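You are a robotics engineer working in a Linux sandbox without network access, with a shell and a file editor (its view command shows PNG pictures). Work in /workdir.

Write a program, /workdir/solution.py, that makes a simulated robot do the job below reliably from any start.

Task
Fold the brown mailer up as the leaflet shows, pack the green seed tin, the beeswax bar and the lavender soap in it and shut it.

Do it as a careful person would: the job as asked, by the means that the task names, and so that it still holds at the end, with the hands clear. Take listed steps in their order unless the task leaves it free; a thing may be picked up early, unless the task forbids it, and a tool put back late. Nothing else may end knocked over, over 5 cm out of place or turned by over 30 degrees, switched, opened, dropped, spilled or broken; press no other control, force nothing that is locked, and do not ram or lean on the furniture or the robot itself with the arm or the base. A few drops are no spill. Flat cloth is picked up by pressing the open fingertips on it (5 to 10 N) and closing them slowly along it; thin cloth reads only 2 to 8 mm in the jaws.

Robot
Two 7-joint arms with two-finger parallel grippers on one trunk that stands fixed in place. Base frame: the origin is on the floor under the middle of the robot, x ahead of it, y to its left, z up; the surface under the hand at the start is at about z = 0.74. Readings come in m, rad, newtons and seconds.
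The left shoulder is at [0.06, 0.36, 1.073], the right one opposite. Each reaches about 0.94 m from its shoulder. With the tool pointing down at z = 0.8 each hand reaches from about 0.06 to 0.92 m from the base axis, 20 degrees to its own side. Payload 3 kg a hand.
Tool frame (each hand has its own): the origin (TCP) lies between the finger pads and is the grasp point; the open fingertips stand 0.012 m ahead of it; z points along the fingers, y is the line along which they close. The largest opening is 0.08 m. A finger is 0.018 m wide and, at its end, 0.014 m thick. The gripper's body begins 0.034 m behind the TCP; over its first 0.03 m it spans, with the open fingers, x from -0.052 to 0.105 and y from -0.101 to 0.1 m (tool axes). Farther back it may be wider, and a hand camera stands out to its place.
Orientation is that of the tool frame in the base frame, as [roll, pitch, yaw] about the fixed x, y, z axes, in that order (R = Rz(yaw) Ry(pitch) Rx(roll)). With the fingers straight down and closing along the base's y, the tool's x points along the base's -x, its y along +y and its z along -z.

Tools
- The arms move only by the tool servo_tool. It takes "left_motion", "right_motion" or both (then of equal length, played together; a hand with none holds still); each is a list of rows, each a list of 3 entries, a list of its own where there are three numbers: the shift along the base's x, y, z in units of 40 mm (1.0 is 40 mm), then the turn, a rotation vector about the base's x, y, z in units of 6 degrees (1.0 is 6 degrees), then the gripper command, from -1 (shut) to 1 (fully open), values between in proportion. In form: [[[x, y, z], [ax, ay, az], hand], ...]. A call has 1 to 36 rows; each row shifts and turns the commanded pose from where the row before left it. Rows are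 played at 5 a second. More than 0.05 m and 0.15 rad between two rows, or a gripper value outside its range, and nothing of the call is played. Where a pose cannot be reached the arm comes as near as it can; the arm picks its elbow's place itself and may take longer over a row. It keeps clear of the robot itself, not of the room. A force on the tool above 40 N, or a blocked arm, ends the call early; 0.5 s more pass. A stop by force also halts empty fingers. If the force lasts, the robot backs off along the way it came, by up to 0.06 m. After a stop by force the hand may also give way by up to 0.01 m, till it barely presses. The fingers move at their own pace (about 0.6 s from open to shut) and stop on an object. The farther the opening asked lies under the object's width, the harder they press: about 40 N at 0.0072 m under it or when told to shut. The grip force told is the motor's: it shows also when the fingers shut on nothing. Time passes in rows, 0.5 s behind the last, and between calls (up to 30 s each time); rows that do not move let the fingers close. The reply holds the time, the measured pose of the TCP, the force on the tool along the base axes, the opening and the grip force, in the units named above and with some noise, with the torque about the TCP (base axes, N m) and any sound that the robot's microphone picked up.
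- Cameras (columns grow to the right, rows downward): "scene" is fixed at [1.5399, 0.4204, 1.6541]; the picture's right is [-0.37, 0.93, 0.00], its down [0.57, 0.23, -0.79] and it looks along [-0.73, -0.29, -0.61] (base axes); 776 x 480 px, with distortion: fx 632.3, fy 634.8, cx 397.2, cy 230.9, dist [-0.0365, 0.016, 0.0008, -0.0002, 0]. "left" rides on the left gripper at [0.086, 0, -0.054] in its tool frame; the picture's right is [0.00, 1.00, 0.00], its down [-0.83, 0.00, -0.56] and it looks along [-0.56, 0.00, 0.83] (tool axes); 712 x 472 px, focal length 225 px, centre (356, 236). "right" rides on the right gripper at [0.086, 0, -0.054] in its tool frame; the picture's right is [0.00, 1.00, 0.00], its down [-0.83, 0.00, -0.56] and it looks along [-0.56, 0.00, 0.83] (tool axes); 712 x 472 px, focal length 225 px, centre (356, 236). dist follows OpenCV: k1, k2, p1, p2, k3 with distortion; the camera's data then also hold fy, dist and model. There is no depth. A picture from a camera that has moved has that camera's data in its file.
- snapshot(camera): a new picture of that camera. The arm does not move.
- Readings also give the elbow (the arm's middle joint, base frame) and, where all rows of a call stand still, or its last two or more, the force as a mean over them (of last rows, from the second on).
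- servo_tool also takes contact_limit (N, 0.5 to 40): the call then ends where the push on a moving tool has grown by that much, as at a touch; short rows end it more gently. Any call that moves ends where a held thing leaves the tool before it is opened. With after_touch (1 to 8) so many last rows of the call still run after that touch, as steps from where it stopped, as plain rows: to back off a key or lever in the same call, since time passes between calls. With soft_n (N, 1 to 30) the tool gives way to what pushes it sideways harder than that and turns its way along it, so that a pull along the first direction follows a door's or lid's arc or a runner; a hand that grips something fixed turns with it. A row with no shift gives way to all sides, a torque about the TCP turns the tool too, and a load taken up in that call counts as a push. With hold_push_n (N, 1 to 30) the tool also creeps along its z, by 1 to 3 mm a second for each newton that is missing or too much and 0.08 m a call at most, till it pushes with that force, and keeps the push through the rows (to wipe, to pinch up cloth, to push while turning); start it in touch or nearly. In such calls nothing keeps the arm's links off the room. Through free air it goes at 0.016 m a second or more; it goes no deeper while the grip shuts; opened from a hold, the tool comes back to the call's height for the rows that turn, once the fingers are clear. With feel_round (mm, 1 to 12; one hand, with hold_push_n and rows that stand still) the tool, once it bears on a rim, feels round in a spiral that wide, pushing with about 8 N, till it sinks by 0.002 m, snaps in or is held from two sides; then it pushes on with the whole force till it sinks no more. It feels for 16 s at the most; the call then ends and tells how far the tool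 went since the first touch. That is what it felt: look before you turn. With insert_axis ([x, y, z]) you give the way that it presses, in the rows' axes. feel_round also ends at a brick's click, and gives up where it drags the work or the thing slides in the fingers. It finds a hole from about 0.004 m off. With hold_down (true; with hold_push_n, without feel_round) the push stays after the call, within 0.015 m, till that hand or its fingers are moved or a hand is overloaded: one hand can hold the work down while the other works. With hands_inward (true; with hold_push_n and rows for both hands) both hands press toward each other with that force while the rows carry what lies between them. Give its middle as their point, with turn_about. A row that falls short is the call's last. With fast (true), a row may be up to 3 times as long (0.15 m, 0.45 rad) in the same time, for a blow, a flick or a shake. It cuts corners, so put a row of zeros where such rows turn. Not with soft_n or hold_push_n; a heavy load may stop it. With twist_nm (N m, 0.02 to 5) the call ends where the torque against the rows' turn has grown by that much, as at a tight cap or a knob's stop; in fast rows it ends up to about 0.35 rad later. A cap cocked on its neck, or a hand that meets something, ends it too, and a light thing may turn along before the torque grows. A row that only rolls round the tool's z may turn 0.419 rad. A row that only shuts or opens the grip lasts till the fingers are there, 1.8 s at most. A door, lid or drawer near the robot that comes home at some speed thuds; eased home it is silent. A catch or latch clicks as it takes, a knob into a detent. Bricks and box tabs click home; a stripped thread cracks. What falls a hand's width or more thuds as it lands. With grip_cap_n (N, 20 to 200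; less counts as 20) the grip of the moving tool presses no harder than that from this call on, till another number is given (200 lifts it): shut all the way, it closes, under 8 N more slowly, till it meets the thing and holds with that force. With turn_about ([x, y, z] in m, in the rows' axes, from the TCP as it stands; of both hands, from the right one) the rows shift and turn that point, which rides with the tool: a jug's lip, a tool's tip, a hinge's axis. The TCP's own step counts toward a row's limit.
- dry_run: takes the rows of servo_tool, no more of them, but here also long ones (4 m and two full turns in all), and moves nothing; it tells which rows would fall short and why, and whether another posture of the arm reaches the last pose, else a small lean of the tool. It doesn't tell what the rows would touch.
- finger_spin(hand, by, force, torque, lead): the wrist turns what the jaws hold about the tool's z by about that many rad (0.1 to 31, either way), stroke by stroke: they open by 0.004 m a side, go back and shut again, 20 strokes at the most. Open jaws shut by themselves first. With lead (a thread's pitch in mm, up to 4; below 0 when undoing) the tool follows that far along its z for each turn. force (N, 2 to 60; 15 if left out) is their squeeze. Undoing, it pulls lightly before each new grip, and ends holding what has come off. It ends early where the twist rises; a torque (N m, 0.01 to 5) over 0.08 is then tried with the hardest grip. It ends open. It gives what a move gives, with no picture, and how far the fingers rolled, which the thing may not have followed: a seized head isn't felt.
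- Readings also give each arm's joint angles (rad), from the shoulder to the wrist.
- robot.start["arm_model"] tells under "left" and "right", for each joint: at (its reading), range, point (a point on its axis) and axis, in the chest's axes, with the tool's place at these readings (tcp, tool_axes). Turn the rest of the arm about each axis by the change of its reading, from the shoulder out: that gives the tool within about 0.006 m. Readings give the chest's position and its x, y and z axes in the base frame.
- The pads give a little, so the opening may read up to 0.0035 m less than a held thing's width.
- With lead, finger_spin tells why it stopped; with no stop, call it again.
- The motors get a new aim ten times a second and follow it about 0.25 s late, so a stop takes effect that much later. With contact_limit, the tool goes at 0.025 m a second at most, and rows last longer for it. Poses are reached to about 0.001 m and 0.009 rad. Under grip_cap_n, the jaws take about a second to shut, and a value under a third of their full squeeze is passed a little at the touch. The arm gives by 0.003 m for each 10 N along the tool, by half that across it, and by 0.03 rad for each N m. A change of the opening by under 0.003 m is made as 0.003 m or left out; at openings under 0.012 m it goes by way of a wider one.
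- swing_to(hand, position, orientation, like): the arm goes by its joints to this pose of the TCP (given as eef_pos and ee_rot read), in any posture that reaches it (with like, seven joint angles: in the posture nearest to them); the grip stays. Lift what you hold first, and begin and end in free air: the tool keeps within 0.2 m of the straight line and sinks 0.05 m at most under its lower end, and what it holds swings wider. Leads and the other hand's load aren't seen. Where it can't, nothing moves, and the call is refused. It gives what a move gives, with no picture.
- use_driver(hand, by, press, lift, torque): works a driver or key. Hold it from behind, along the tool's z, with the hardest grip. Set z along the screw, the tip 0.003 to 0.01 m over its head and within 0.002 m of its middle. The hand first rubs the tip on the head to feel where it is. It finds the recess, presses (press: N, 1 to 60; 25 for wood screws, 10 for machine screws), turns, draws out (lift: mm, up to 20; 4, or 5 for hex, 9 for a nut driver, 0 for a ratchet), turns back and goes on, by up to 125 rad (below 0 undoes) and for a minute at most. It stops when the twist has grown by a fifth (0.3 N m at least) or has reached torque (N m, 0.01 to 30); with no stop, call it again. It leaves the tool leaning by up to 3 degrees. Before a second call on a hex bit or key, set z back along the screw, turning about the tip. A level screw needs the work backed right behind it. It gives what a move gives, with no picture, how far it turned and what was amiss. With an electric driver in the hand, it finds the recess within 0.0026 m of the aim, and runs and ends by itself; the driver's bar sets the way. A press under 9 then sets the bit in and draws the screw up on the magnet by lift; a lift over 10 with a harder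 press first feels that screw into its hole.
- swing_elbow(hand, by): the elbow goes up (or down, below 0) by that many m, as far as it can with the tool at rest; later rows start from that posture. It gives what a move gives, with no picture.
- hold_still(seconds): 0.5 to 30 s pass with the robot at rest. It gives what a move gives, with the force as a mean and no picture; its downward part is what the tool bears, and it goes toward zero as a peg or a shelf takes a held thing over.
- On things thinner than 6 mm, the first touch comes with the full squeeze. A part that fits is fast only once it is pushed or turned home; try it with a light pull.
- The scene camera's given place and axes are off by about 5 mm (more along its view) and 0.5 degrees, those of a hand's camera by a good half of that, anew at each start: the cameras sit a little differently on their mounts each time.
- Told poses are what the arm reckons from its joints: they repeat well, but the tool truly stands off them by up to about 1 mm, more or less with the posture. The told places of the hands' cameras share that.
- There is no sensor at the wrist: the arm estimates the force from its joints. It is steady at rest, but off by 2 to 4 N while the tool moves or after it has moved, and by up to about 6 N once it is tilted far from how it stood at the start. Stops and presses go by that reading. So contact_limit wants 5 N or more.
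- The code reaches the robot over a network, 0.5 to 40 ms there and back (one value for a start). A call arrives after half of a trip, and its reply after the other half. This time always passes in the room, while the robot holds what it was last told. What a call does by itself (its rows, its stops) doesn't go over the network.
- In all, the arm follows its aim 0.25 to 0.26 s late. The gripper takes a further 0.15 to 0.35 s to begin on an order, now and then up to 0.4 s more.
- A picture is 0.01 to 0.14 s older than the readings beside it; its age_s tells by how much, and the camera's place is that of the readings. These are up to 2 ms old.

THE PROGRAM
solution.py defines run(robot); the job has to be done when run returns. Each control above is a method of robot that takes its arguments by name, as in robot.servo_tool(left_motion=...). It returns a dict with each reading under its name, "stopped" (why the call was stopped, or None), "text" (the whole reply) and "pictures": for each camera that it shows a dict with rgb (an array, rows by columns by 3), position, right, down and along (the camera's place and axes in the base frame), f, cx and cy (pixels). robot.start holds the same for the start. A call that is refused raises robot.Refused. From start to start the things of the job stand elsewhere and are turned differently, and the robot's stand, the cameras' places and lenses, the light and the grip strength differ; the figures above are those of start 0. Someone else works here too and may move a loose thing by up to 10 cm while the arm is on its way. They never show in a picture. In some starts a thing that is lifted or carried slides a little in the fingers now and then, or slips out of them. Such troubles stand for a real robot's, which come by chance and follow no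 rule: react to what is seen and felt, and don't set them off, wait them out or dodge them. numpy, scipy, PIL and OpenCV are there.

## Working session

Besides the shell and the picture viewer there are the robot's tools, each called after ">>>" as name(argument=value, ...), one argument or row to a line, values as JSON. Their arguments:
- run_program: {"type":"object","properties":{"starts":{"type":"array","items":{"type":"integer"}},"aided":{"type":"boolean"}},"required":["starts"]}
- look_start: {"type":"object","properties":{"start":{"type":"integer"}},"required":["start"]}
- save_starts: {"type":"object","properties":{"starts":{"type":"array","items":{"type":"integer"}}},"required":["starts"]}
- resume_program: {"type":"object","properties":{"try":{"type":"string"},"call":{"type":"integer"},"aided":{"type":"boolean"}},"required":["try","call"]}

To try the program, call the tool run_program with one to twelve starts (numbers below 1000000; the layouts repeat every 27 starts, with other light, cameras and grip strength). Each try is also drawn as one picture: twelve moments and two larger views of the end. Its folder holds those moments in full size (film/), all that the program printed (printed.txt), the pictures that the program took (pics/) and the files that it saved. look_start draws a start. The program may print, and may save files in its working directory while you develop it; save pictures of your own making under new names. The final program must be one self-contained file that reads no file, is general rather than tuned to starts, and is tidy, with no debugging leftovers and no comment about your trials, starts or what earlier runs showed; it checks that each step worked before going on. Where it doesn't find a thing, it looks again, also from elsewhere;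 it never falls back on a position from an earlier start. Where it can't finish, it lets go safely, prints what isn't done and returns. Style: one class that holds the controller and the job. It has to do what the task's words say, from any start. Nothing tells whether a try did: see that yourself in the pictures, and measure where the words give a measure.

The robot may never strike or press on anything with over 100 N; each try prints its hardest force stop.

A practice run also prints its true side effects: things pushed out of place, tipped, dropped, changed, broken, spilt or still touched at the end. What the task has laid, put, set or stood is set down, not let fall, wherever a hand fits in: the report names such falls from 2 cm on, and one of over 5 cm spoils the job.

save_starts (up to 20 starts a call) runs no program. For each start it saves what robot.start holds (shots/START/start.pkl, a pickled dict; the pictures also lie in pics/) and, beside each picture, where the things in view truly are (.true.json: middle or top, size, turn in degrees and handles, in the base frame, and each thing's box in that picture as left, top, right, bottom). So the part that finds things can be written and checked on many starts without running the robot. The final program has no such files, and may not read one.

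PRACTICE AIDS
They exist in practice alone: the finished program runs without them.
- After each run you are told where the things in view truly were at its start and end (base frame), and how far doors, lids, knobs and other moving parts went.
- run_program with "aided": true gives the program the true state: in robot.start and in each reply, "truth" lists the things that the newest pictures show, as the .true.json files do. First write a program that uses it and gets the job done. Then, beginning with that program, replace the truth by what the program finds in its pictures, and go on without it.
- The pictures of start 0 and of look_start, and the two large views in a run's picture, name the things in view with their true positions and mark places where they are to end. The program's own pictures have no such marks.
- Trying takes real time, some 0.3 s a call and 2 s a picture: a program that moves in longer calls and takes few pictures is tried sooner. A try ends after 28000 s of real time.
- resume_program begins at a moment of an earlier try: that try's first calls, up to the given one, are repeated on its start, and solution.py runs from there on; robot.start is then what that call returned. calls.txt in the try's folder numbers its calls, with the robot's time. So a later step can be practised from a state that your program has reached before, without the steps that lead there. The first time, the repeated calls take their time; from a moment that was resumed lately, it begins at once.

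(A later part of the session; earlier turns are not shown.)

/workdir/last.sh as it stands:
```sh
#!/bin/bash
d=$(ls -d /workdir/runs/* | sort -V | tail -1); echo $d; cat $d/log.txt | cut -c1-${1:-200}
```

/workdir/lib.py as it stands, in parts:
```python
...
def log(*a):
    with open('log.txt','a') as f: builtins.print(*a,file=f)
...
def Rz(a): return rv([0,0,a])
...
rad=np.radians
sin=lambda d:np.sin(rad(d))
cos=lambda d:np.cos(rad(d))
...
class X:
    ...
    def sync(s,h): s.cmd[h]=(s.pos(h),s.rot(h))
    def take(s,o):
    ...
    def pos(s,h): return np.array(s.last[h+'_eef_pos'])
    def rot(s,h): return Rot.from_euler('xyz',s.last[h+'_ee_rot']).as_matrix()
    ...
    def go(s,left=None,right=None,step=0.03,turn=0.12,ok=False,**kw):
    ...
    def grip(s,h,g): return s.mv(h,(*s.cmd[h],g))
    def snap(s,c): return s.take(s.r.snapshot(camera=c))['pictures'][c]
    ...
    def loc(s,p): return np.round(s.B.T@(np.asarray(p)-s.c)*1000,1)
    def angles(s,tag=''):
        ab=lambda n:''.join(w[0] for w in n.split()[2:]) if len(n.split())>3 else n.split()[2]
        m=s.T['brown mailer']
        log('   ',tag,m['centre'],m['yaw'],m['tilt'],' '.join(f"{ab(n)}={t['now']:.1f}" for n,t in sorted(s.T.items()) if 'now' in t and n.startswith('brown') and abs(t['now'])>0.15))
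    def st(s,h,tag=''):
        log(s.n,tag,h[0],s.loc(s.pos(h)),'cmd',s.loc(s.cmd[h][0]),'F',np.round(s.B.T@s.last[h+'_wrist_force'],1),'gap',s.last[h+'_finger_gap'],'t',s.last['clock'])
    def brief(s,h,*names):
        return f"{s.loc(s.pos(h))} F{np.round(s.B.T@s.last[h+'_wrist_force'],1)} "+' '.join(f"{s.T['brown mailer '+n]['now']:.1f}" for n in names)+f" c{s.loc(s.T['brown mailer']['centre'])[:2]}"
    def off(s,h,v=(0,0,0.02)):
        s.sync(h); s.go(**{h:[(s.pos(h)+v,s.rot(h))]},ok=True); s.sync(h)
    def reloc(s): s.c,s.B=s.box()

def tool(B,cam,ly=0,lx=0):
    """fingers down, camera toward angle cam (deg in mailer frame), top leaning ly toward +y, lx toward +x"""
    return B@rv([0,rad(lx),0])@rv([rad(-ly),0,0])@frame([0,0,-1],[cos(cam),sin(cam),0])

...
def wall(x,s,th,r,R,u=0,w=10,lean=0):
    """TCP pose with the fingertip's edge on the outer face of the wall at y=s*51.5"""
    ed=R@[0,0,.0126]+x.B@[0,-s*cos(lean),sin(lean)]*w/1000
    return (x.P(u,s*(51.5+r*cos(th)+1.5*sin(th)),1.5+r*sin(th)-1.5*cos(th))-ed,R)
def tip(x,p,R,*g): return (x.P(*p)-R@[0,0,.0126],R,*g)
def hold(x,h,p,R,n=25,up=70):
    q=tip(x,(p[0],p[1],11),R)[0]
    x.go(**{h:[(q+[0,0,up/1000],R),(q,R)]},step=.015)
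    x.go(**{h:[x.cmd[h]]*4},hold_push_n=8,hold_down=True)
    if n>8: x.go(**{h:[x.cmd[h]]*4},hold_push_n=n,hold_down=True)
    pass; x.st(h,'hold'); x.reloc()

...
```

```bash
cd /workdir
cat >> lib.py <<'E'

def touch(x,h,goal,n=5):
    o=x.go(**{h:[goal]},step=.0015,contact_limit=n,ok=True); x.sync(h); return o['stopped'] is not None
E
cat > solution.py <<'E'
import sys,os
sys.path.insert(0,'/workdir')
from lib import *
@guarded
def run(robot):
    x=X(robot); P=x.P; x.snap('scene'); x.reloc(); B=x.B; x.angles()
    x.g['left']=x.g['right']=-1
    R=tool(B,180,1); H=tool(B,-90,-22)
    x.go(left=[tip(x,(-10,0,130),H)],right=[tip(x,(0,200,100),R)])
    hold(x,'right',(0,200),R,n=8)
    x.go(left=[tip(x,(-10,20,100),H),tip(x,(-10,20,10),H),tip(x,(-10,-30,10),H)],step=.01); x.angles('swept')
    hold(x,'left',(-10,-30),H,up=1,n=16); B=x.B; x.angles('held')
    x.off('right')
    w=lambda th,r:wall(x,1,th,r,R,0,12,1)
    p,_=w(.08,220)
    x.go(right=[(p+[0,0,.02],R),(p,R)],step=.015)
    N=('back wall','lid','tuck flap')
    touch(x,'right',w(.08,200)); log('touch',x.brief('right',*N),x.brief('left'))
    r0=x.loc(x.pos('right'))[1]-x.loc(w(.08,0)[0])[1]; log(r0)
    for th,r in((.08,2),(3,2),(6,2),(12,3),(20,5),(30,9),(45,17),(60,25),(70,29)):
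        x.go(right=[w(th,r0-r)],step=.003 if th<10 else .008); log(th,x.brief('right',*N))
    x.snap('scene'); x.angles()
E
```

```text
(no output)
```

>>> resume_program(
  try="026_start14",
  call=42,
  aided=true,
)

```text
start 14: the program ran to its end; ended at 113 s after 21 calls; force stops 0; side effects: swap box is still touched; picture: runs/031_start14/film.png
truly, at the start (base frame, m): brown mailer middle [0.621, -0.043, 0.742], turned 172.0 degrees; green seed tin middle [0.871, 0.072, 0.748], turned 52.0 degrees; brown mailer inside top [0.621, -0.047, 0.743], turned 172.0 degrees; beeswax bar middle [0.893, -0.077, 0.748], turned 81.0 degrees; lavender soap middle [0.347, -0.061, 0.749], turned -107.0 degrees; mailer leaflet middle [0.632, -0.403, 0.873], turned 174.0 degrees; brown mailer front wall middle [0.633, 0.037, 0.742], turned to 0.0 degrees (shut 90.0, open 0.0); brown mailer right front ear middle [0.522, 0.052, 0.742], turned to -0.0 degrees (shut 90.0, open 0.0); brown mailer tuck flap middle [0.587, -0.275, 0.742], turned to -0.0 degrees (shut 90.0, open 0.0); brown mailer right lid wing middle [0.496, -0.186, 0.742], turned to 0.0 degrees (shut 90.0, open 0.0); brown mailer left front ear middle [0.744, 0.019, 0.742], turned to -0.0 degrees (shut 90.0, open 0.0); brown mailer lid middle [0.598, -0.201, 0.742], turned to 0.0 degrees (shut 90.0, open 0.0); brown mailer right back ear middle [0.499, -0.105, 0.741], turned to 0.0 degrees (shut 90.0, open 0.0); brown mailer back wall middle [0.61, -0.123, 0.741], turned to 0.0 degrees (shut 90.0, open 0.0); brown mailer left lid wing middle [0.7, -0.216, 0.742], turned to 0.0 degrees (shut 90.0, open 0.0); brown mailer right outer wall middle [0.5, -0.025, 0.742], turned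 to -0.0 degrees (shut 90.0, open 0.0)
truly, at the end (base frame, m): brown mailer middle [0.6, 0.05, 0.741], turned 180.0 degrees; green seed tin middle [0.871, 0.072, 0.748], turned 52.0 degrees; brown mailer inside top [0.6, 0.046, 0.743], turned 180.0 degrees; beeswax bar middle [0.893, -0.077, 0.748], turned 81.0 degrees; lavender soap middle [0.347, -0.061, 0.749], turned -107.0 degrees; brown mailer front wall middle [0.601, 0.11, 0.769], turned to 72.8 degrees (shut 90.0, open 0.0); brown mailer left front ear middle [0.713, 0.113, 0.767], turned to -10.9 degrees (shut 90.0, open 0.0); brown mailer back wall middle [0.6, -0.03, 0.741], turned to -0.0 degrees (shut 90.0, open 0.0); brown mailer left outer wall middle [0.723, 0.05, 0.742], turned to 0.0 degrees (shut 90.0, open 0.0); brown mailer right front ear middle [0.489, 0.114, 0.767], turned to -10.9 degrees (shut 90.0, open 0.0); brown mailer right outer wall middle [0.478, 0.051, 0.742], turned to 0.0 degrees (shut 90.0, open 0.0); brown mailer left wall top middle [0.755, 0.05, 0.742], turned to -0.0 degrees (shut 90.0, open 0.0); brown mailer left back ear middle [0.712, -0.029, 0.742], turned to 0.0 degrees (shut 90.0, open 0.0); brown mailer right back ear middle [0.488, -0.028, 0.742], turned to 0.0 degrees (shut 90.0, open 0.0); brown mailer right wall top middle [0.445, 0.051, 0.742], turned to -0.0 degrees (shut 90.0, open 0.0); brown mailer lid middle [0.6, -0.107, 0.756], turned to 16.6 degrees (shut 90.0, open 0.0)
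truly, parts that move: brown mailer front wall turns from 90 (shut) to 0 (open) degrees: 0 at the start, 0 to 85.8 on the way, 72.8 at the end; brown mailer right front ear turns from 90 (shut) to 0 (open) degrees: -0 at the start, -10.9 to -0 on the way, -10.9 at the end; brown mailer tuck flap turns from 90 (shut) to 0 (open) degrees: -0 at the start, -0 to 7.9 on the way, 0.3 at the end; brown mailer right lid wing turns from 90 (shut) to 0 (open) degrees: 0 at the start, 0 to 0 on the way, 0 at the end; brown mailer left front ear turns from 90 (shut) to 0 (open) degrees: -0 at the start, -10.9 to -0 on the way, -10.9 at the end; brown mailer lid turns from 90 (shut) to 0 (open) degrees: 0 at the start, 0 to 46.9 on the way, 16.6 at the end; brown mailer right back ear turns from 90 (shut) to 0 (open) degrees: 0 at the start, 0 to 0 on the way, 0 at the end; brown mailer back wall turns from 90 (shut) to 0 (open) degrees: 0 at the start, 0 to 9.2 on the way, -0 at the end
```

```bash
cd /workdir; ./last.sh 260
```

```text
/workdir/runs/031_start14
     [0.599, 0.05, 0.742] 180.0 0 fw=85.8 lfe=-10.9 rfe=-10.9
4 hold r [ -0.4 199.5  14.8] cmd [ -0.  200.2  23.6] F [ 3.2  1.1 10.4] gap 0.0 t 87.1
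    swept [0.599, 0.05, 0.742] 180.0 0 fw=72.9 lfe=-10.9 rfe=-10.9
8 hold l [-11.2 -31.1  16.8] cmd [-10.  -34.7  22.7] F [ 3.2 -5.6 15.4] gap 0.0 t 94.9
    held [0.6, 0.05, 0.741] 180.0 0 fw=72.8 lfe=-10.9 rfe=-10.9
touch [  0.3 275.1  13. ] F[ 1.  -0.2  1.2] 0.0 0.1 -0.0 c[0. 0.] [-10.3 -30.9  16.8] F[ 3.1 -5.1 15.4]  c[0. 0.]
211.40000000000003
0.08 [ -0.1 274.7  12.7] F[2.2 4.1 4.4] -0.0 0.0 -0.0 c[0. 0.]
3 [  0.1 274.8  21.9] F[1.5 1.4 0.2] 1.4 1.5 -0.0 c[0. 0.]
6 [  0.2 274.   33.2] F[ 0.3  3.3 -0.7] 3.2 3.2 0.4 c[0. 0.]
12 [  0.1 270.1  54.8] F[0.6 3.1 0.4] 6.2 6.8 2.2 c[0. 0.]
20 [ -0.1 260.8  82.8] F[-0.4  7.1  0.5] 9.2 12.6 5.4 c[0. 0.]
30 [ -0.4 242.1 113.9] F[3.4 5.1 3.7] 8.8 26.0 7.9 c[0. 0.]
45 [ -0.2 203.1 149.5] F[0.6 3.5 0.2] 8.4 46.9 7.6 c[0. 0.]
60 [ -0.2 157.6 174.2] F[ 1.5  0.6 -1.3] -0.0 16.6 0.3 c[0. 0.]
70 [  0.1 127.3 183.3] F[-0.   1.  -0.7] -0.0 16.6 0.3 c[0. 0.]
     [0.6, 0.05, 0.741] 180.0 0 fw=72.8 lfe=-10.9 lid=16.6 rfe=-10.9 tf=0.3
```

```bash
cd /workdir
cat > solution.py <<'E'
import sys,os
sys.path.insert(0,'/workdir')
from lib import *
@guarded
def run(robot):
    x=X(robot); P=x.P; B=x.B; x.snap('scene'); x.reloc(); B=x.B; x.angles()
    x.g['left']=x.g['right']=-1
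    x.off('right',(0,0,.01))
    x.go(right=[(x.pos('right')+[0,-.05,.12],x.rot('right'))],left=[(x.pos('left')+[0,.04,.05],x.rot('left'))])
    R=tool(B,180,-4)
    x.go(left=[(*tip(x,(0,-60,100),tool(B,-90)),0),tip(x,(0,-58,100),R),tip(x,(0,-54,34),R)],right=[([.5,-.33,1.1],x.rot('right'))])
    x.grip('left',-1)
    p,R=x.cmd['left']; c=np.array([.58,.04,.74]); up=np.array([0,0,.055])
    W=[(c+Rz(rad(a))@(p-x.c)+up,Rz(rad(a))@R) for a in np.linspace(8,188,7)]
    t=W[-1][0]-up-[0,.05,0]; R2=W[-1][1]
    x.go(left=[(p+up,R)]+W+[(t+up,R2),(t,R2)],step=.015); x.grip('left',-.3); x.go(left=[(t+[0,0,.07],R2)]); x.snap('scene'); x.reloc(); B=x.B; x.angles('free')
    R=tool(B,0,1); H=tool(B,-90,-22)
    x.go(left=[(*tip(x,(0,150,130),tool(B,90)),-1),tip(x,(0,200,130),R)])
    x.go(right=[tip(x,(-10,-150,200),H)],left=[tip(x,(0,200,130),R)])
    x.go(right=[tip(x,(-10,-10,110),tool(B,-90)),tip(x,(-10,-10,11),tool(B,-90))],step=.015); x.angles('in')
    x.go(right=[x.cmd['right']]*4,hold_push_n=8,hold_down=True); x.st('right'); x.angles('pressed')
E
```

```text
(no output)
```

>>> resume_program(
  try="025_start14",
  call=32,
  aided=true,
)

```text
start 14: the program ran to its end; ended at 100 s after 14 calls; force stops 0; side effects: swap box is still touched; picture: runs/032_start14/film.png
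truly, at the start (base frame, m): brown mailer middle [0.621, -0.043, 0.742], turned 172.0 degrees; green seed tin middle [0.871, 0.072, 0.748], turned 52.0 degrees; brown mailer inside top [0.621, -0.047, 0.743], turned 172.0 degrees; beeswax bar middle [0.893, -0.077, 0.748], turned 81.0 degrees; lavender soap middle [0.347, -0.061, 0.749], turned -107.0 degrees; mailer leaflet middle [0.632, -0.403, 0.873], turned 174.0 degrees; brown mailer front wall middle [0.633, 0.037, 0.742], turned to 0.0 degrees (shut 90.0, open 0.0); brown mailer right front ear middle [0.522, 0.052, 0.742], turned to -0.0 degrees (shut 90.0, open 0.0); brown mailer tuck flap middle [0.587, -0.275, 0.742], turned to -0.0 degrees (shut 90.0, open 0.0); brown mailer right lid wing middle [0.496, -0.186, 0.742], turned to 0.0 degrees (shut 90.0, open 0.0); brown mailer left front ear middle [0.744, 0.019, 0.742], turned to -0.0 degrees (shut 90.0, open 0.0); brown mailer lid middle [0.598, -0.201, 0.742], turned to 0.0 degrees (shut 90.0, open 0.0); brown mailer right back ear middle [0.499, -0.105, 0.741], turned to 0.0 degrees (shut 90.0, open 0.0); brown mailer back wall middle [0.61, -0.123, 0.741], turned to 0.0 degrees (shut 90.0, open 0.0); brown mailer left lid wing middle [0.7, -0.216, 0.742], turned to 0.0 degrees (shut 90.0, open 0.0); brown mailer right outer wall middle [0.5, -0.025, 0.742], turned to -0.0 degrees (shut 90.0, open 0.0)
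truly, at the end (base frame, m): brown mailer middle [0.582, -0.011, 0.741], turned 0.0 degrees; green seed tin middle [0.879, 0.083, 0.748], turned 35.0 degrees; brown mailer inside top [0.582, -0.007, 0.743], turned 0.0 degrees; beeswax bar middle [0.893, -0.077, 0.748], turned 81.0 degrees; lavender soap middle [0.347, -0.061, 0.749], turned -107.0 degrees; brown mailer front wall middle [0.582, -0.064, 0.77], turned to 86.0 degrees (shut 90.0, open 0.0); brown mailer back wall middle [0.583, 0.07, 0.741], turned to -0.0 degrees (shut 90.0, open 0.0); brown mailer left outer wall middle [0.46, -0.01, 0.745], turned to 6.5 degrees (shut 90.0, open 0.0); brown mailer left front ear middle [0.47, -0.068, 0.769], turned to -10.9 degrees (shut 90.0, open 0.0); brown mailer left back ear middle [0.47, 0.069, 0.742], turned to 0.0 degrees (shut 90.0, open 0.0); brown mailer right front ear middle [0.694, -0.069, 0.769], turned to -10.9 degrees (shut 90.0, open 0.0); brown mailer right outer wall middle [0.705, -0.012, 0.742], turned to 0.8 degrees (shut 90.0, open 0.0); brown mailer left wall top middle [0.428, -0.01, 0.749], turned to 2.9 degrees (shut 90.0, open 0.0); brown mailer tuck flap middle [0.584, 0.224, 0.743], turned to 0.3 degrees (shut 90.0, open 0.0); brown mailer lid middle [0.583, 0.149, 0.742], turned to 0.6 degrees (shut 90.0, open 0.0); brown mailer right back ear middle [0.695, 0.067, 0.742], turned to 0.9 degrees (shut 90.0, open 0.0)
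truly, parts that move: brown mailer front wall turns from 90 (shut) to 0 (open) degrees: 0 at the start, 0 to 86.4 on the way, 86 at the end; brown mailer right front ear turns from 90 (shut) to 0 (open) degrees: -0 at the start, -10.9 to -0 on the way, -10.9 at the end; brown mailer tuck flap turns from 90 (shut) to 0 (open) degrees: -0 at the start, -0 to 0.3 on the way, 0.3 at the end; brown mailer right lid wing turns from 90 (shut) to 0 (open) degrees: 0 at the start, 0 to 0.3 on the way, 0.3 at the end; brown mailer left front ear turns from 90 (shut) to 0 (open) degrees: -0 at the start, -10.9 to -0 on the way, -10.9 at the end; brown mailer lid turns from 90 (shut) to 0 (open) degrees: 0 at the start, 0 to 0.7 on the way, 0.6 at the end; brown mailer right back ear turns from 90 (shut) to 0 (open) degrees: 0 at the start, 0 to 0.9 on the way, 0.9 at the end; brown mailer back wall turns from 90 (shut) to 0 (open) degrees: 0 at the start, 0 to 0.9 on the way, -0 at the end
```

```bash
cd /workdir; ./last.sh 260; tail -8 $(ls -d runs/* | tail -1)/calls.txt
```

```text
/workdir/runs/032_start14
     [0.624, -0.04, 0.741] 172.0 0 fw=86.4 lfe=-10.9 rfe=-10.9
    free [0.582, -0.011, 0.744] 0.0 1 fw=86.0 lfe=-10.9 liw=2.4 low=4.0 lwt=2.9 rbe=0.2 rfe=-10.9
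    in [0.582, -0.011, 0.744] 0.0 1 fw=86.0 lfe=-10.9 liw=2.4 low=4.0 lwt=2.9 lid=0.7 rbe=0.2 rfe=-10.9 rlw=0.3 tf=0.3
14  r [-11.7  -9.6  14.8] cmd [-10.  -10.   23.6] F [-3.4 -0.6  7.2] gap 0.0 t 99.8
    pressed [0.582, -0.011, 0.741] 0.0 0 fw=86.0 lfe=-10.9 liw=2.4 low=6.5 lwt=2.9 lid=0.6 rbe=0.9 rfe=-10.9 rlw=0.3 row=0.8 tf=0.3
39 83.3 s servo_tool
40 84.5 s servo_tool
41 85.8 s servo_tool
42 85.8 s snapshot
43 92.0 s servo_tool
44 94.1 s servo_tool
45 98.5 s servo_tool
46 99.8 s servo_tool
```

```bash
cd /workdir; cat > solution.py <<'E'
import sys,os
sys.path.insert(0,'/workdir')
from lib import *
@guarded
def run(robot):
    x=X(robot); P=x.P; x.snap('scene'); x.reloc(); B=x.B; x.angles()
    x.g['left']=x.g['right']=-1
    R=tool(B,0,1); H=tool(B,-90,-22); L=tool(B,90,20)
    x.go(left=[tip(x,(0,100,80),L)])
    hold(x,'left',(0,100),L,n=8,up=20)
    x.go(right=[tip(x,(-10,-5,11),H),tip(x,(-10,-31,11),H)],step=.01); x.angles('swept')
    hold(x,'right',(-10,-31),H,up=1,n=16); B=x.B; x.angles('held')
    x.off('left')
    N=('back wall','lid','tuck flap')
    w=lambda th,r:wall(x,1,th,r,R,0,12,1)
    p,_=w(.08,222)
    x.go(left=[(p+[0,0,.03],R),(p,R)],step=.015)
    touch(x,'left',w(.08,200)); log('touch',x.brief('left',*N),x.brief('right'))
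    r0=x.loc(x.pos('left'))[1]-x.loc(w(.08,0)[0])[1]; log(r0)
    for th,r in((.08,2),(6,2),(12,3),(20,5),(28,8),(35,11)):
        x.go(left=[w(th,r0-r)],step=.004); log(th,x.brief('left',*N))
    x.take(robot.hold_still(seconds=3))
    x.go(left=[w(25,r0-5),w(15,r0+5),w(15,r0+30)],step=.008); x.angles('rest')
    W=tool(B,90,40)
    v=lambda th,r:wall(x,1,th,r,W,0,8,40)
    x.go(left=[v(10,245),v(5,230)])
    for th,r in((5,190),(15,185),(30,182),(45,180),(60,178),(75,175),(85,172),(88,130),(88,90),(88,60),(90,47),(105,47),(120,47),(135,47),(143,47),(150,47)):
        x.go(left=[v(th,r)],step=.008); log(th,r,x.brief('left',*N,'front wall'))
    x.take(robot.hold_still(seconds=12)); x.snap('scene'); x.angles('held')
    x.go(left=[v(t,47) for t in(130,110,90,70)]+[v(50,70),v(35,150)],step=.01); x.angles('released')
E
```

```text
(no output)
```

>>> resume_program(
  try="032_start14",
  call=45,
  aided=true,
)

```text
start 14: the program ran to its end; ended at 157 s after 32 calls; force stops 1, the hardest at 64 N; side effects: swap box is still touched; swap box lid is still touched; swap box flap is still touched; picture: runs/033_start14/film.png
truly, at the start (base frame, m): brown mailer middle [0.621, -0.043, 0.742], turned 172.0 degrees; green seed tin middle [0.871, 0.072, 0.748], turned 52.0 degrees; brown mailer inside top [0.621, -0.047, 0.743], turned 172.0 degrees; beeswax bar middle [0.893, -0.077, 0.748], turned 81.0 degrees; lavender soap middle [0.347, -0.061, 0.749], turned -107.0 degrees; mailer leaflet middle [0.632, -0.403, 0.873], turned 174.0 degrees; brown mailer front wall middle [0.633, 0.037, 0.742], turned to 0.0 degrees (shut 90.0, open 0.0); brown mailer right front ear middle [0.522, 0.052, 0.742], turned to -0.0 degrees (shut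 90.0, open 0.0); brown mailer tuck flap middle [0.587, -0.275, 0.742], turned to -0.0 degrees (shut 90.0, open 0.0); brown mailer right lid wing middle [0.496, -0.186, 0.742], turned to 0.0 degrees (shut 90.0, open 0.0); brown mailer left front ear middle [0.744, 0.019, 0.742], turned to -0.0 degrees (shut 90.0, open 0.0); brown mailer lid middle [0.598, -0.201, 0.742], turned to 0.0 degrees (shut 90.0, open 0.0); brown mailer right back ear middle [0.499, -0.105, 0.741], turned to 0.0 degrees (shut 90.0, open 0.0); brown mailer back wall middle [0.61, -0.123, 0.741], turned to 0.0 degrees (shut 90.0, open 0.0); brown mailer left lid wing middle [0.7, -0.216, 0.742], turned to 0.0 degrees (shut 90.0, open 0.0); brown mailer right outer wall middle [0.5, -0.025, 0.742], turned to -0.0 degrees (shut 90.0, open 0.0)
truly, at the end (base frame, m): brown mailer middle [0.585, -0.015, 0.742], turned -1.0 degrees; green seed tin middle [0.879, 0.083, 0.748], turned 35.0 degrees; brown mailer inside top [0.585, -0.011, 0.743], turned -1.0 degrees; beeswax bar middle [0.893, -0.077, 0.748], turned 81.0 degrees; lavender soap middle [0.346, -0.06, 0.749], turned -106.0 degrees; brown mailer lid middle [0.586, 0.056, 0.779], turned to 134.7 degrees (shut 90.0, open 0.0); brown mailer front wall middle [0.584, -0.075, 0.769], turned to 71.4 degrees (shut 90.0, open 0.0); brown mailer tuck flap middle [0.585, -0.002, 0.828], turned to -2.8 degrees (shut 90.0, open 0.0); brown mailer left lid wing middle [0.483, 0.058, 0.78], turned to -3.4 degrees (shut 90.0, open 0.0); brown mailer right lid wing middle [0.689, 0.055, 0.78], turned to -3.4 degrees (shut 90.0, open 0.0); brown mailer left front ear middle [0.471, -0.077, 0.766], turned to -9.8 degrees (shut 90.0, open 0.0); brown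 mailer left outer wall middle [0.462, -0.013, 0.744], turned to 5.8 degrees (shut 90.0, open 0.0); brown mailer right back ear middle [0.698, 0.062, 0.745], turned to 0.4 degrees (shut 90.0, open 0.0); brown mailer right front ear middle [0.696, -0.081, 0.766], turned to -9.9 degrees (shut 90.0, open 0.0); brown mailer right outer wall middle [0.707, -0.017, 0.742], turned to 0.4 degrees (shut 90.0, open 0.0); brown mailer left wall top middle [0.43, -0.012, 0.748], turned to 3.3 degrees (shut 90.0, open 0.0)
truly, parts that move: brown mailer front wall turns from 90 (shut) to 0 (open) degrees: 0 at the start, 0 to 86.4 on the way, 71.4 at the end; brown mailer right front ear turns from 90 (shut) to 0 (open) degrees: -0 at the start, -10.9 to -0 on the way, -9.9 at the end; brown mailer tuck flap turns from 90 (shut) to 0 (open) degrees: -0 at the start, -6.4 to 6.5 on the way, -2.8 at the end; brown mailer right lid wing turns from 90 (shut) to 0 (open) degrees: 0 at the start, -3.4 to 0.6 on the way, -3.4 at the end; brown mailer left front ear turns from 90 (shut) to 0 (open) degrees: -0 at the start, -10.9 to -0 on the way, -9.8 at the end; brown mailer lid turns from 90 (shut) to 0 (open) degrees: 0 at the start, 0 to 137.1 on the way, 134.7 at the end; brown mailer right back ear turns from 90 (shut) to 0 (open) degrees: 0 at the start, 0 to 0.4 on the way, 0.4 at the end; brown mailer back wall turns from 90 (shut) to 0 (open) degrees: 0 at the start, 0 to 40.9 on the way, 6.1 at the end
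```

```bash
cd /workdir; ./last.sh 260
```

```text
/workdir/runs/033_start14
     [0.582, -0.011, 0.744] 0.0 1 fw=86.0 lfe=-10.9 low=4.0 lwt=2.9 lid=0.7 rbe=0.2 rfe=-10.9 tf=0.3
4 hold l [ -0.6 102.4  17. ] cmd [  0.  104.3  22.8] F [1.1 0.7 1.2] gap 0.0 t 104.9
    swept [0.583, -0.013, 0.742] 0.0 0 fw=71.7 lfe=-10.9 low=6.4 lwt=2.9 lid=0.7 rbe=0.4 rfe=-10.9 rlw=0.6 tf=0.3
8 hold r [ -9.8 -33.6  16.7] cmd [-10.  -35.7  22.7] F [-4.  -5.8 13.8] gap 0.0 t 110.5
    held [0.583, -0.012, 0.741] 0.0 0 fw=71.0 lfe=-10.9 low=6.4 lwt=2.9 lid=0.7 rbe=0.4 rfe=-10.9 rlw=0.6 tf=0.3
touch [ -0.8 276.1  12.8] F[-0.2  3.3  0.4] 0.1 0.5 0.3 c[0. 1.] [-10.4 -32.2  16.7] F[-3.3 -2.8 15.2]  c[0. 1.]
212.40000000000003
0.08 [ -0.1 275.7  11.6] F[-2.   5.4 -0.1] 0.0 0.1 0.3 c[1. 1.]
6 [  0.4 274.   33.4] F[ 0.1  4.  -0.4] 3.6 3.4 0.3 c[1. 1.]
12 [  0.6 270.3  55.1] F[-0.1  4.8 -2.6] 6.7 7.0 1.8 c[1. 1.]
20 [  0.7 261.2  82.5] F[-2.9  7.6 -0.2] 10.1 12.3 4.6 c[1. 1.]
28 [  0.5 246.5 108.2] F[-1.5  9.   0.6] 10.3 22.7 6.5 c[1. 1.]
35 [  0.6 230.5 127.1] F[-1.6  6.9  0.3] 8.9 34.0 6.5 c[1. 1.]
    rest [0.584, -0.011, 0.741] 0.0 0 fw=71.0 lfe=-10.9 low=6.3 lwt=2.9 lid=13.4 rbe=0.4 rfe=-10.9 rlw=0.6 tf=1.1
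5 190 [  0.4 255.5  19.5] F[-0.2  2.3  0.8] 0.0 14.5 1.1 71.0 c[1. 1.]
15 185 [  0.3 244.6  50.6] F[-0.1  1.1 -0.1] 4.2 21.4 1.1 71.0 c[1. 1.]
30 182 [  0.7 223.8  93.6] F[ 0.   3.3 -0.9] 11.0 29.3 2.5 71.0 c[1. 1.]
45 180 [  0.  194.  130.3] F[-0.6  3.4 -1.1] 14.1 34.1 3.4 71.0 c[1. 1.]
60 178 [  0.9 155.9 157.7] F[2.  4.7 0.5] 14.9 34.1 1.8 77.8 c[ 1. -1.]
75 175 [  0.  112.7 172.9] F[-0.1  5.5  0.3] 22.3 47.5 1.5 78.3 c[ 1. -1.]
85 172 [ -0.1  82.4 174.9] F[2.5 6.8 2.5] 32.0 53.7 1.5 78.3 c[ 1. -1.]
88 130 [  0.7  72.7 134. ] F[1.3 2.8 4.9] 40.9 73.2 1.5 71.5 c[1. 2.]
88 90 [ 0.5 70.1 93.7] F[-0.1  2.4  5.5] 23.5 105.4 1.4 71.4 c[1. 2.]
88 60 [-0.2 69.4 64. ] F[-0.4  3.9  8. ] 14.3 128.1 -1.4 71.4 c[1. 2.]
90 47 [-0.2 69.9 55.6] F[-6.3 10.3 15.8] 6.6 137.1 -6.4 71.4 c[1. 2.]
  stopped: 32 stopped in row 2 (right hand): the force on the tool passed its limit at 64 N ; the commanded pose is now the measured one
     [0.585, -0.015, 0.742] -1.0 0 bw=6.1 fw=71.4 lbe=-0.4 lfe=-9.8 llw=-3.4 low=5.8 lwt=2.6 lid=134.7 rbe=0.4 rfe=-9.9 rlw=-3.4 row=0.9 tf=-2.9
ABORT
```

```bash
cd /workdir
cat > solution.py <<'E'
import sys,os
sys.path.insert(0,'/workdir')
from lib import *
@guarded
def run(robot):
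    x=X(robot); P=x.P; x.snap('scene'); x.reloc(); B=x.B; x.angles()
    x.g['left']=x.g['right']=-1
    R=tool(B,0,1); H=tool(B,-90,-22); V=tool(B,-90)
    hold(x,'right',(-10,-22),V,up=0,n=8)
    x.take(robot.servo_tool(right_motion=[[[0,0,0],(B@[22/6/8,0,0]).tolist(),-1]]*8+[[[0,0,0],[0,0,0],-1]]*3,hold_push_n=19,hold_down=True,turn_about=(B@[0,-.004,-.009]).tolist())); x.sync('right')
    x.st('right'); x.reloc(); B=x.B; x.angles('held')
    N=('back wall','lid','tuck flap','front wall')
    w=lambda th,r:wall(x,1,th,r,R,0,12,1)
    p,_=w(.08,222)
    x.go(left=[(p+[0,0,.03],R),(p,R)],step=.015)
    touch(x,'left',w(.08,200)); log('touch',x.brief('left',*N),x.brief('right'))
    r0=x.loc(x.pos('left'))[1]-x.loc(w(.08,0)[0])[1]; log(r0)
    x.go(left=[w(th,r0-r) for th,r in((.08,2),(6,2),(12,3),(20,5),(28,8),(35,11))],step=.004); log(x.brief('left',*N))
    x.take(robot.hold_still(seconds=3))
    x.go(left=[w(25,r0-5),w(15,r0+5),w(15,r0+30)],step=.008); x.angles('rest')
    W=tool(B,90,42)
    v=lambda th,r,W=W:wall(x,1,th,r,W,0,8,42)
    x.go(left=[v(10,245),v(5.5,230)])
    for th,r in((6,192),(15,192),(30,190),(45,190),(60,190),(75,190),(85,190),(95,190)):
        x.go(left=[v(th,r)],step=.008); log(th,r,x.brief('left',*N),x.T['brown mailer']['tilt'])
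    x.take(robot.hold_still(seconds=8))
    x.go(left=[v(80,190),v(65,190),v(50,190),v(35,190)],step=.015); x.snap('scene'); x.angles('rest')
E
```

```text
(no output)
```

>>> resume_program(
  try="032_start14",
  call=45,
  aided=true,
)

```text
start 14: the program ran to its end; ended at 153 s after 21 calls; force stops 0; side effects: swap box is still touched; picture: runs/034_start14/film.png
truly, at the start (base frame, m): brown mailer middle [0.621, -0.043, 0.742], turned 172.0 degrees; green seed tin middle [0.871, 0.072, 0.748], turned 52.0 degrees; brown mailer inside top [0.621, -0.047, 0.743], turned 172.0 degrees; beeswax bar middle [0.893, -0.077, 0.748], turned 81.0 degrees; lavender soap middle [0.347, -0.061, 0.749], turned -107.0 degrees; mailer leaflet middle [0.632, -0.403, 0.873], turned 174.0 degrees; brown mailer front wall middle [0.633, 0.037, 0.742], turned to 0.0 degrees (shut 90.0, open 0.0); brown mailer right front ear middle [0.522, 0.052, 0.742], turned to -0.0 degrees (shut 90.0, open 0.0); brown mailer tuck flap middle [0.587, -0.275, 0.742], turned to -0.0 degrees (shut 90.0, open 0.0); brown mailer right lid wing middle [0.496, -0.186, 0.742], turned to 0.0 degrees (shut 90.0, open 0.0); brown mailer left front ear middle [0.744, 0.019, 0.742], turned to -0.0 degrees (shut 90.0, open 0.0); brown mailer lid middle [0.598, -0.201, 0.742], turned to 0.0 degrees (shut 90.0, open 0.0); brown mailer right back ear middle [0.499, -0.105, 0.741], turned to 0.0 degrees (shut 90.0, open 0.0); brown mailer back wall middle [0.61, -0.123, 0.741], turned to 0.0 degrees (shut 90.0, open 0.0); brown mailer left lid wing middle [0.7, -0.216, 0.742], turned to 0.0 degrees (shut 90.0, open 0.0); brown mailer right outer wall middle [0.5,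 -0.025, 0.742], turned to -0.0 degrees (shut 90.0, open 0.0)
truly, at the end (base frame, m): brown mailer middle [0.583, -0.01, 0.741], turned 0.0 degrees; green seed tin middle [0.879, 0.083, 0.748], turned 35.0 degrees; brown mailer inside top [0.583, -0.006, 0.743], turned 0.0 degrees; beeswax bar middle [0.893, -0.077, 0.748], turned 81.0 degrees; lavender soap middle [0.347, -0.061, 0.749], turned -107.0 degrees; brown mailer front wall middle [0.583, -0.068, 0.769], turned to 76.5 degrees (shut 90.0, open 0.0); brown mailer tuck flap middle [0.585, 0.207, 0.81], turned to 1.0 degrees (shut 90.0, open 0.0); brown mailer lid middle [0.584, 0.143, 0.772], turned to 25.5 degrees (shut 90.0, open 0.0); brown mailer left front ear middle [0.471, -0.071, 0.767], turned to -10.9 degrees (shut 90.0, open 0.0); brown mailer back wall middle [0.584, 0.071, 0.744], turned to 4.9 degrees (shut 90.0, open 0.0); brown mailer left outer wall middle [0.461, -0.009, 0.745], turned to 6.3 degrees (shut 90.0, open 0.0); brown mailer right front ear middle [0.695, -0.072, 0.767], turned to -10.9 degrees (shut 90.0, open 0.0); brown mailer right outer wall middle [0.706, -0.01, 0.742], turned to 0.7 degrees (shut 90.0, open 0.0); brown mailer left wall top middle [0.429, -0.009, 0.748], turned to 3.0 degrees (shut 90.0, open 0.0); brown mailer left lid wing middle [0.481, 0.144, 0.772], turned to 0.0 degrees (shut 90.0, open 0.0); brown mailer left back ear middle [0.471, 0.07, 0.744], turned to 0.0 degrees (shut 90.0, open 0.0)
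truly, parts that move: brown mailer front wall turns from 90 (shut) to 0 (open) degrees: 0 at the start, 0 to 86 on the way, 76.5 at the end; brown mailer right front ear turns from 90 (shut) to 0 (open) degrees: -0 at the start, -10.9 to -0 on the way, -10.9 at the end; brown mailer tuck flap turns from 90 (shut) to 0 (open) degrees: -0 at the start, -0 to 7.3 on the way, 1 at the end; brown mailer right lid wing turns from 90 (shut) to 0 (open) degrees: 0 at the start, 0 to 0.3 on the way, 0.3 at the end; brown mailer left front ear turns from 90 (shut) to 0 (open) degrees: -0 at the start, -10.9 to -0 on the way, -10.9 at the end; brown mailer lid turns from 90 (shut) to 0 (open) degrees: 0 at the start, 0 to 63.9 on the way, 25.5 at the end; brown mailer right back ear turns from 90 (shut) to 0 (open) degrees: 0 at the start, 0 to 0.9 on the way, 0.9 at the end; brown mailer back wall turns from 90 (shut) to 0 (open) degrees: 0 at the start, 0 to 23.7 on the way, 4.9 at the end
```

```bash
cd /workdir; ./last.sh 260
```

```text
/workdir/runs/034_start14
     [0.582, -0.011, 0.744] 0.0 1 fw=86.0 lfe=-10.9 low=4.0 lwt=2.9 lid=0.7 rbe=0.2 rfe=-10.9 tf=0.3
3 hold r [-10.2 -22.3  16.3] cmd [-10.  -22.   23.6] F [-0.6  0.7  2.6] gap 0.0 t 100.8
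4  r [ -9.4 -25.9  16.6] cmd [ -9.4 -25.9  16.6] F [-4.9 -1.6 19.8] gap 0.0 t 103.5
    held [0.583, -0.01, 0.741] 0.0 0 fw=76.5 lfe=-10.9 low=6.4 lwt=3.0 lid=0.5 rbe=0.9 rfe=-10.9 row=0.7 tf=0.3
touch [  0.1 275.6  14.2] F[ 0.   1.2 -0.8] 0.2 0.4 0.3 76.5 c[0. 0.] [-10.3 -26.9  16.6] F[-4.9 -1.7 19.8]  c[0. 0.]
211.90000000000003
[  0.5 230.7 127.3] F[ 2.5  6.7 -0.3] 8.2 34.2 7.3 76.5 c[0. 0.]
    rest [0.583, -0.01, 0.741] 0.0 0 fw=76.5 lfe=-10.9 low=6.3 lwt=3.0 lid=13.2 rbe=0.9 rfe=-10.9 row=0.7 tf=1.0
6 192 [  0.3 254.9  22.4] F[1.7 3.2 0.9] 0.0 14.9 1.0 76.5 c[0. 0.] 0
15 192 [  0.  250.5  52.5] F[-0.1  2.2  1.2] 3.7 20.0 1.0 76.5 c[0. 0.] 0
30 190 [ -0.4 229.6  97.5] F[-1.4  3.5  0. ] 10.4 28.6 2.3 76.5 c[0. 0.] 0
45 190 [  0.2 199.6 137.1] F[0.2 2.3 1.4] 17.9 38.0 2.9 76.5 c[0. 0.] 0
60 190 [  0.3 160.8 168.4] F[0.5 3.7 0.8] 23.7 49.7 3.5 76.5 c[0. 0.] 0
75 190 [ -0.5 114.8 188.2] F[-0.4  4.5  2.4] 23.4 63.9 3.8 76.5 c[0. 0.] 0
85 190 [ -0.1  82.6 193.9] F[-0.2  2.2 -0.8] 4.9 63.9 3.8 76.5 c[0. 0.] 0
95 190 [  0.3  49.8 194.5] F[-0.6  3.   1.7] 4.9 63.9 3.8 76.5 c[0. 0.] 0
    rest [0.583, -0.01, 0.741] 0.0 0 bw=4.9 fw=76.5 lfe=-10.9 liw=2.5 low=6.3 lwt=3.0 lid=25.5 rbe=0.9 rfe=-10.9 rlw=0.3 row=0.7 tf=1.0
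```

```bash
cd /workdir
cat > solution.py <<'E'
import sys,os
sys.path.insert(0,'/workdir')
from lib import *
@guarded
def run(robot):
    x=X(robot); P=x.P; x.snap('scene'); x.reloc(); B=x.B; x.angles()
    x.g['left']=x.g['right']=-1
    L=tool(B,90,22)
    x.go(left=[tip(x,(0,150,130),tool(B,90)),tip(x,(-65,84,80),L)])
    hold(x,'left',(-65,84),L,n=18,up=10); B=x.B
    def base(ph,lean):
        return tip(x,(60,51.5-103*cos(ph)+32.5*sin(lean),1.5+103*sin(ph)+32.5*cos(lean)),tool(B,0,lean))
    p,R=base(0,-4)
    x.go(right=[(p+[0,-.05,.2],R,0),(p+[0,0,.06],R),(p,R)]); x.grip('right',-1); x.st('right')
    N=('back wall','lid','front wall')
    for ph,l in((10,0),(20,4),(35,8),(50,12),(65,16),(80,20),(90,22),(96,24)):
        x.go(right=[base(ph,l)],step=.008); log(ph,x.brief('right',*N),x.T['brown mailer']['tilt'],x.brief('left'))
    x.take(robot.hold_still(seconds=10)); x.snap('scene')
    x.go(right=[base(ph,l) for ph,l in((80,20),(65,16),(50,12))],step=.008); x.angles('50')
    x.go(left=[tip(x,(-65,120,70),L),tip(x,(-65,300,90),L)])
    x.go(right=[base(ph,l) for ph,l in((35,8),(20,4),(0,-4))],step=.008); x.angles('down')
    x.grip('right',-.3); x.go(right=[(p+[0,0,.07],R)]); x.snap('scene'); x.angles('free')
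E
```

```text
(no output)
```

>>> resume_program(
  try="032_start14",
  call=42,
  aided=true,
)

```text
start 14: the program ran to its end; ended at 127 s after 19 calls; force stops 0; side effects: swap box front is still touched; picture: runs/035_start14/film.png
truly, at the start (base frame, m): brown mailer middle [0.621, -0.043, 0.742], turned 172.0 degrees; green seed tin middle [0.871, 0.072, 0.748], turned 52.0 degrees; brown mailer inside top [0.621, -0.047, 0.743], turned 172.0 degrees; beeswax bar middle [0.893, -0.077, 0.748], turned 81.0 degrees; lavender soap middle [0.347, -0.061, 0.749], turned -107.0 degrees; mailer leaflet middle [0.632, -0.403, 0.873], turned 174.0 degrees; brown mailer front wall middle [0.633, 0.037, 0.742], turned to 0.0 degrees (shut 90.0, open 0.0); brown mailer right front ear middle [0.522, 0.052, 0.742], turned to -0.0 degrees (shut 90.0, open 0.0); brown mailer tuck flap middle [0.587, -0.275, 0.742], turned to -0.0 degrees (shut 90.0, open 0.0); brown mailer right lid wing middle [0.496, -0.186, 0.742], turned to 0.0 degrees (shut 90.0, open 0.0); brown mailer left front ear middle [0.744, 0.019, 0.742], turned to -0.0 degrees (shut 90.0, open 0.0); brown mailer lid middle [0.598, -0.201, 0.742], turned to 0.0 degrees (shut 90.0, open 0.0); brown mailer right back ear middle [0.499, -0.105, 0.741], turned to 0.0 degrees (shut 90.0, open 0.0); brown mailer back wall middle [0.61, -0.123, 0.741], turned to 0.0 degrees (shut 90.0, open 0.0); brown mailer left lid wing middle [0.7, -0.216, 0.742], turned to 0.0 degrees (shut 90.0, open 0.0); brown mailer right outer wall middle [0.5, -0.025, 0.742], turned to -0.0 degrees (shut 90.0, open 0.0)
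truly, at the end (base frame, m): brown mailer middle [0.583, 0.007, 0.781], turned 0.0 degrees; green seed tin middle [0.879, 0.083, 0.748], turned 35.0 degrees; brown mailer inside top [0.583, 0.011, 0.779], turned 0.0 degrees; beeswax bar middle [0.893, -0.077, 0.748], turned 81.0 degrees; lavender soap middle [0.347, -0.061, 0.749], turned -107.0 degrees; brown mailer right front ear middle [0.695, -0.025, 0.848], turned to -10.9 degrees (shut 90.0, open 0.0); brown mailer front wall middle [0.583, -0.02, 0.848], turned to 52.9 degrees (shut 90.0, open 0.0); brown mailer right outer wall middle [0.706, 0.007, 0.781], turned to 0.4 degrees (shut 90.0, open 0.0); brown mailer tuck flap middle [0.583, 0.224, 0.742], turned to 0.3 degrees (shut 90.0, open 0.0); brown mailer right wall top middle [0.738, 0.007, 0.781], turned to -0.0 degrees (shut 90.0, open 0.0); brown mailer right inner wall middle [0.77, 0.008, 0.782], turned to -0.0 degrees (shut 90.0, open 0.0); brown mailer right back ear middle [0.696, 0.068, 0.742], turned to 0.3 degrees (shut 90.0, open 0.0); brown mailer back wall middle [0.583, 0.07, 0.742], turned to 48.8 degrees (shut 90.0, open 0.0); brown mailer left lid wing middle [0.48, 0.149, 0.742], turned to 0.4 degrees (shut 90.0, open 0.0); brown mailer left front ear middle [0.471, -0.025, 0.848], turned to -10.9 degrees (shut 90.0, open 0.0); brown mailer lid middle [0.583, 0.148, 0.742], turned to 0.6 degrees (shut 90.0, open 0.0)
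truly, parts that move: brown mailer front wall turns from 90 (shut) to 0 (open) degrees: 0 at the start, 0 to 86.4 on the way, 52.9 at the end; brown mailer right front ear turns from 90 (shut) to 0 (open) degrees: -0 at the start, -10.9 to -0 on the way, -10.9 at the end; brown mailer tuck flap turns from 90 (shut) to 0 (open) degrees: -0 at the start, -0 to 0.3 on the way, 0.3 at the end; brown mailer right lid wing turns from 90 (shut) to 0 (open) degrees: 0 at the start, 0 to 0 on the way, 0 at the end; brown mailer left front ear turns from 90 (shut) to 0 (open) degrees: -0 at the start, -10.9 to -0 on the way, -10.9 at the end; brown mailer lid turns from 90 (shut) to 0 (open) degrees: 0 at the start, 0 to 1.6 on the way, 0.6 at the end; brown mailer right back ear turns from 90 (shut) to 0 (open) degrees: 0 at the start, 0 to 0.3 on the way, 0.3 at the end; brown mailer back wall turns from 90 (shut) to 0 (open) degrees: 0 at the start, 0 to 92 on the way, 48.8 at the end
```

```bash
cd /workdir; ./last.sh 260
```

```text
/workdir/runs/035_start14
     [0.582, -0.011, 0.744] 0.0 1 fw=86.0 lfe=-10.9 liw=2.4 low=4.0 lwt=2.9 rbe=0.2 rfe=-10.9
5 hold l [-65.4  86.5  16.8] cmd [-65.   88.7  22.7] F [-3.1  6.4 17. ] gap 0.0 t 94.2
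7  r [ 59.6 -55.8  47.1] cmd [ 60.  -54.6  46.5] F [-0.5 -0.9  2.1] gap 0.0029 t 100.8
10 [ 59.8 -51.1  65. ] F[ 0.4 -1.3 -1.3] 9.9 0.5 80.6 c[0. 0.] 10 [-66.1  87.1  16.8] F[-2.6  5.6 16.9]  c[0. 0.]
20 [ 59.4 -43.6  81.4] F[ 0.  -4.1 -2.9] 17.1 1.6 76.4 c[0. 2.] 19 [-66.2  87.1  17.3] F[-3.2  5.9 18. ]  c[0. 2.]
35 [ 59.9 -28.1 105.2] F[ 2.3 -2.6 -0.8] 32.1 1.6 65.6 c[0. 8.] 34 [-66.   87.1  17.3] F[-5.1  6.1 17.6]  c[0. 8.]
50 [ 60.1  -6.7 124.9] F[ 0.7 -2.8 -0.7] 48.2 1.0 53.9 c[ 1. 18.] 49 [-65.9  87.1  17.1] F[-4.8  5.  16.3]  c[ 1. 18.]
65 [ 59.8  18.5 138. ] F[ 1.1 -3.3  1.4] 63.0 0.8 43.9 c[ 1. 28.] 63 [-65.9  87.1  17. ] F[-5.1  6.3 17.8]  c[ 1. 28.]
80 [ 59.6  47.8 145.6] F[ 2.7 -2.7 -1.4] 78.6 0.8 32.5 c[ 1. 42.] 79 [-65.9  87.   16.9] F[-3.   6.2 15.4]  c[ 1. 42.]
90 [ 59.8  66.8 146.5] F[ 0.9 -3.2  0.4] 88.4 0.8 24.8 c[ 1. 50.] 89 [-65.9  86.9  17. ] F[-3.5  6.3 16.3]  c[ 1. 50.]
96 [ 60.5  78.1 145.7] F[ 1.6 -5.8  2.4] 91.9 0.8 24.0 c[ 2. 55.] 92 [-65.5  87.3  16.9] F[-1.9  7.5 15.1]  c[ 2. 55.]
    50 [0.583, 0.006, 0.782] 0.0 51 bw=50.3 fw=52.2 lbe=0.5 lfe=-10.9 liw=1.4 llw=0.4 low=0.4 lwt=1.3 lid=0.7 rbe=0.3 rfe=-10.9 row=0.4 tf=0.3
  short 19 left [ -1.7     -4.72   -11.8825] []
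ABORT
```

```bash
cd /workdir; cat > solution.py <<'E'
import sys,os
sys.path.insert(0,'/workdir')
from lib import *
@guarded
def run(robot):
    x=X(robot); P=x.P; x.c=np.array([.5825,-.0105,.74]); B=x.B=np.eye(3)
    x.g['left']=x.g['right']=-1
    L=tool(B,90,22)
    def base(ph,lean):
        return tip(x,(60,51.5-103*cos(ph)+32.5*sin(lean),1.5+103*sin(ph)+32.5*cos(lean)),tool(B,0,lean))
    p,R=base(0,-4)
    x.off('left',(0,.012,.03))
    x.go(left=[tip(x,(-65,130,70),L),tip(x,(-65,300,90),L)])
    x.go(right=[base(ph,l) for ph,l in((35,8),(20,4),(0,-4))],step=.008); x.angles('down')
    x.grip('right',-.3); x.go(right=[(p+[0,0,.07],R)]); x.snap('scene'); x.angles('free'); x.reloc(); B=x.B
    V=tool(B,-90)
    x.go(right=[(*tip(x,(-10,-15,100),V),-1),tip(x,(-10,-15,11),V)])
    hold(x,'right',(-10,-22),V,up=0,n=8)
    x.take(robot.servo_tool(right_motion=[[[0,0,0],(B@[22/6/8,0,0]).tolist(),-1]]*8+[[[0,0,0],[0,0,0],-1]]*3,hold_push_n=19,hold_down=True,turn_about=(B@[0,-.004,-.009]).tolist())); x.sync('right')
    x.st('right'); x.reloc(); B=x.B; x.angles('held')
    N=('back wall','lid','tuck flap','front wall')
    W=tool(B,90,42)
    v=lambda th,r,W=W:wall(x,1,th,r,W,0,8,42)
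    x.go(left=[v(6,280),v(10,150),v(15,110)])
    for th,r in((25,75),(40,55),(55,47),(70,47),(80,47),(90,47),(105,47),(120,47),(130,47),(138,47),(144,47),(150,47)):
        x.go(left=[v(th,r)],step=.006); log(th,r,x.brief('left',*N),x.T['brown mailer']['tilt'])
    x.take(robot.hold_still(seconds=12)); x.snap('scene'); x.angles('held')
    x.go(left=[v(t,47) for t in(130,110,90,70)]+[v(40,60),v(20,120),v(12,220)],step=.01); x.angles('released')
    x.snap('scene')
E
```

```text
(no output)
```

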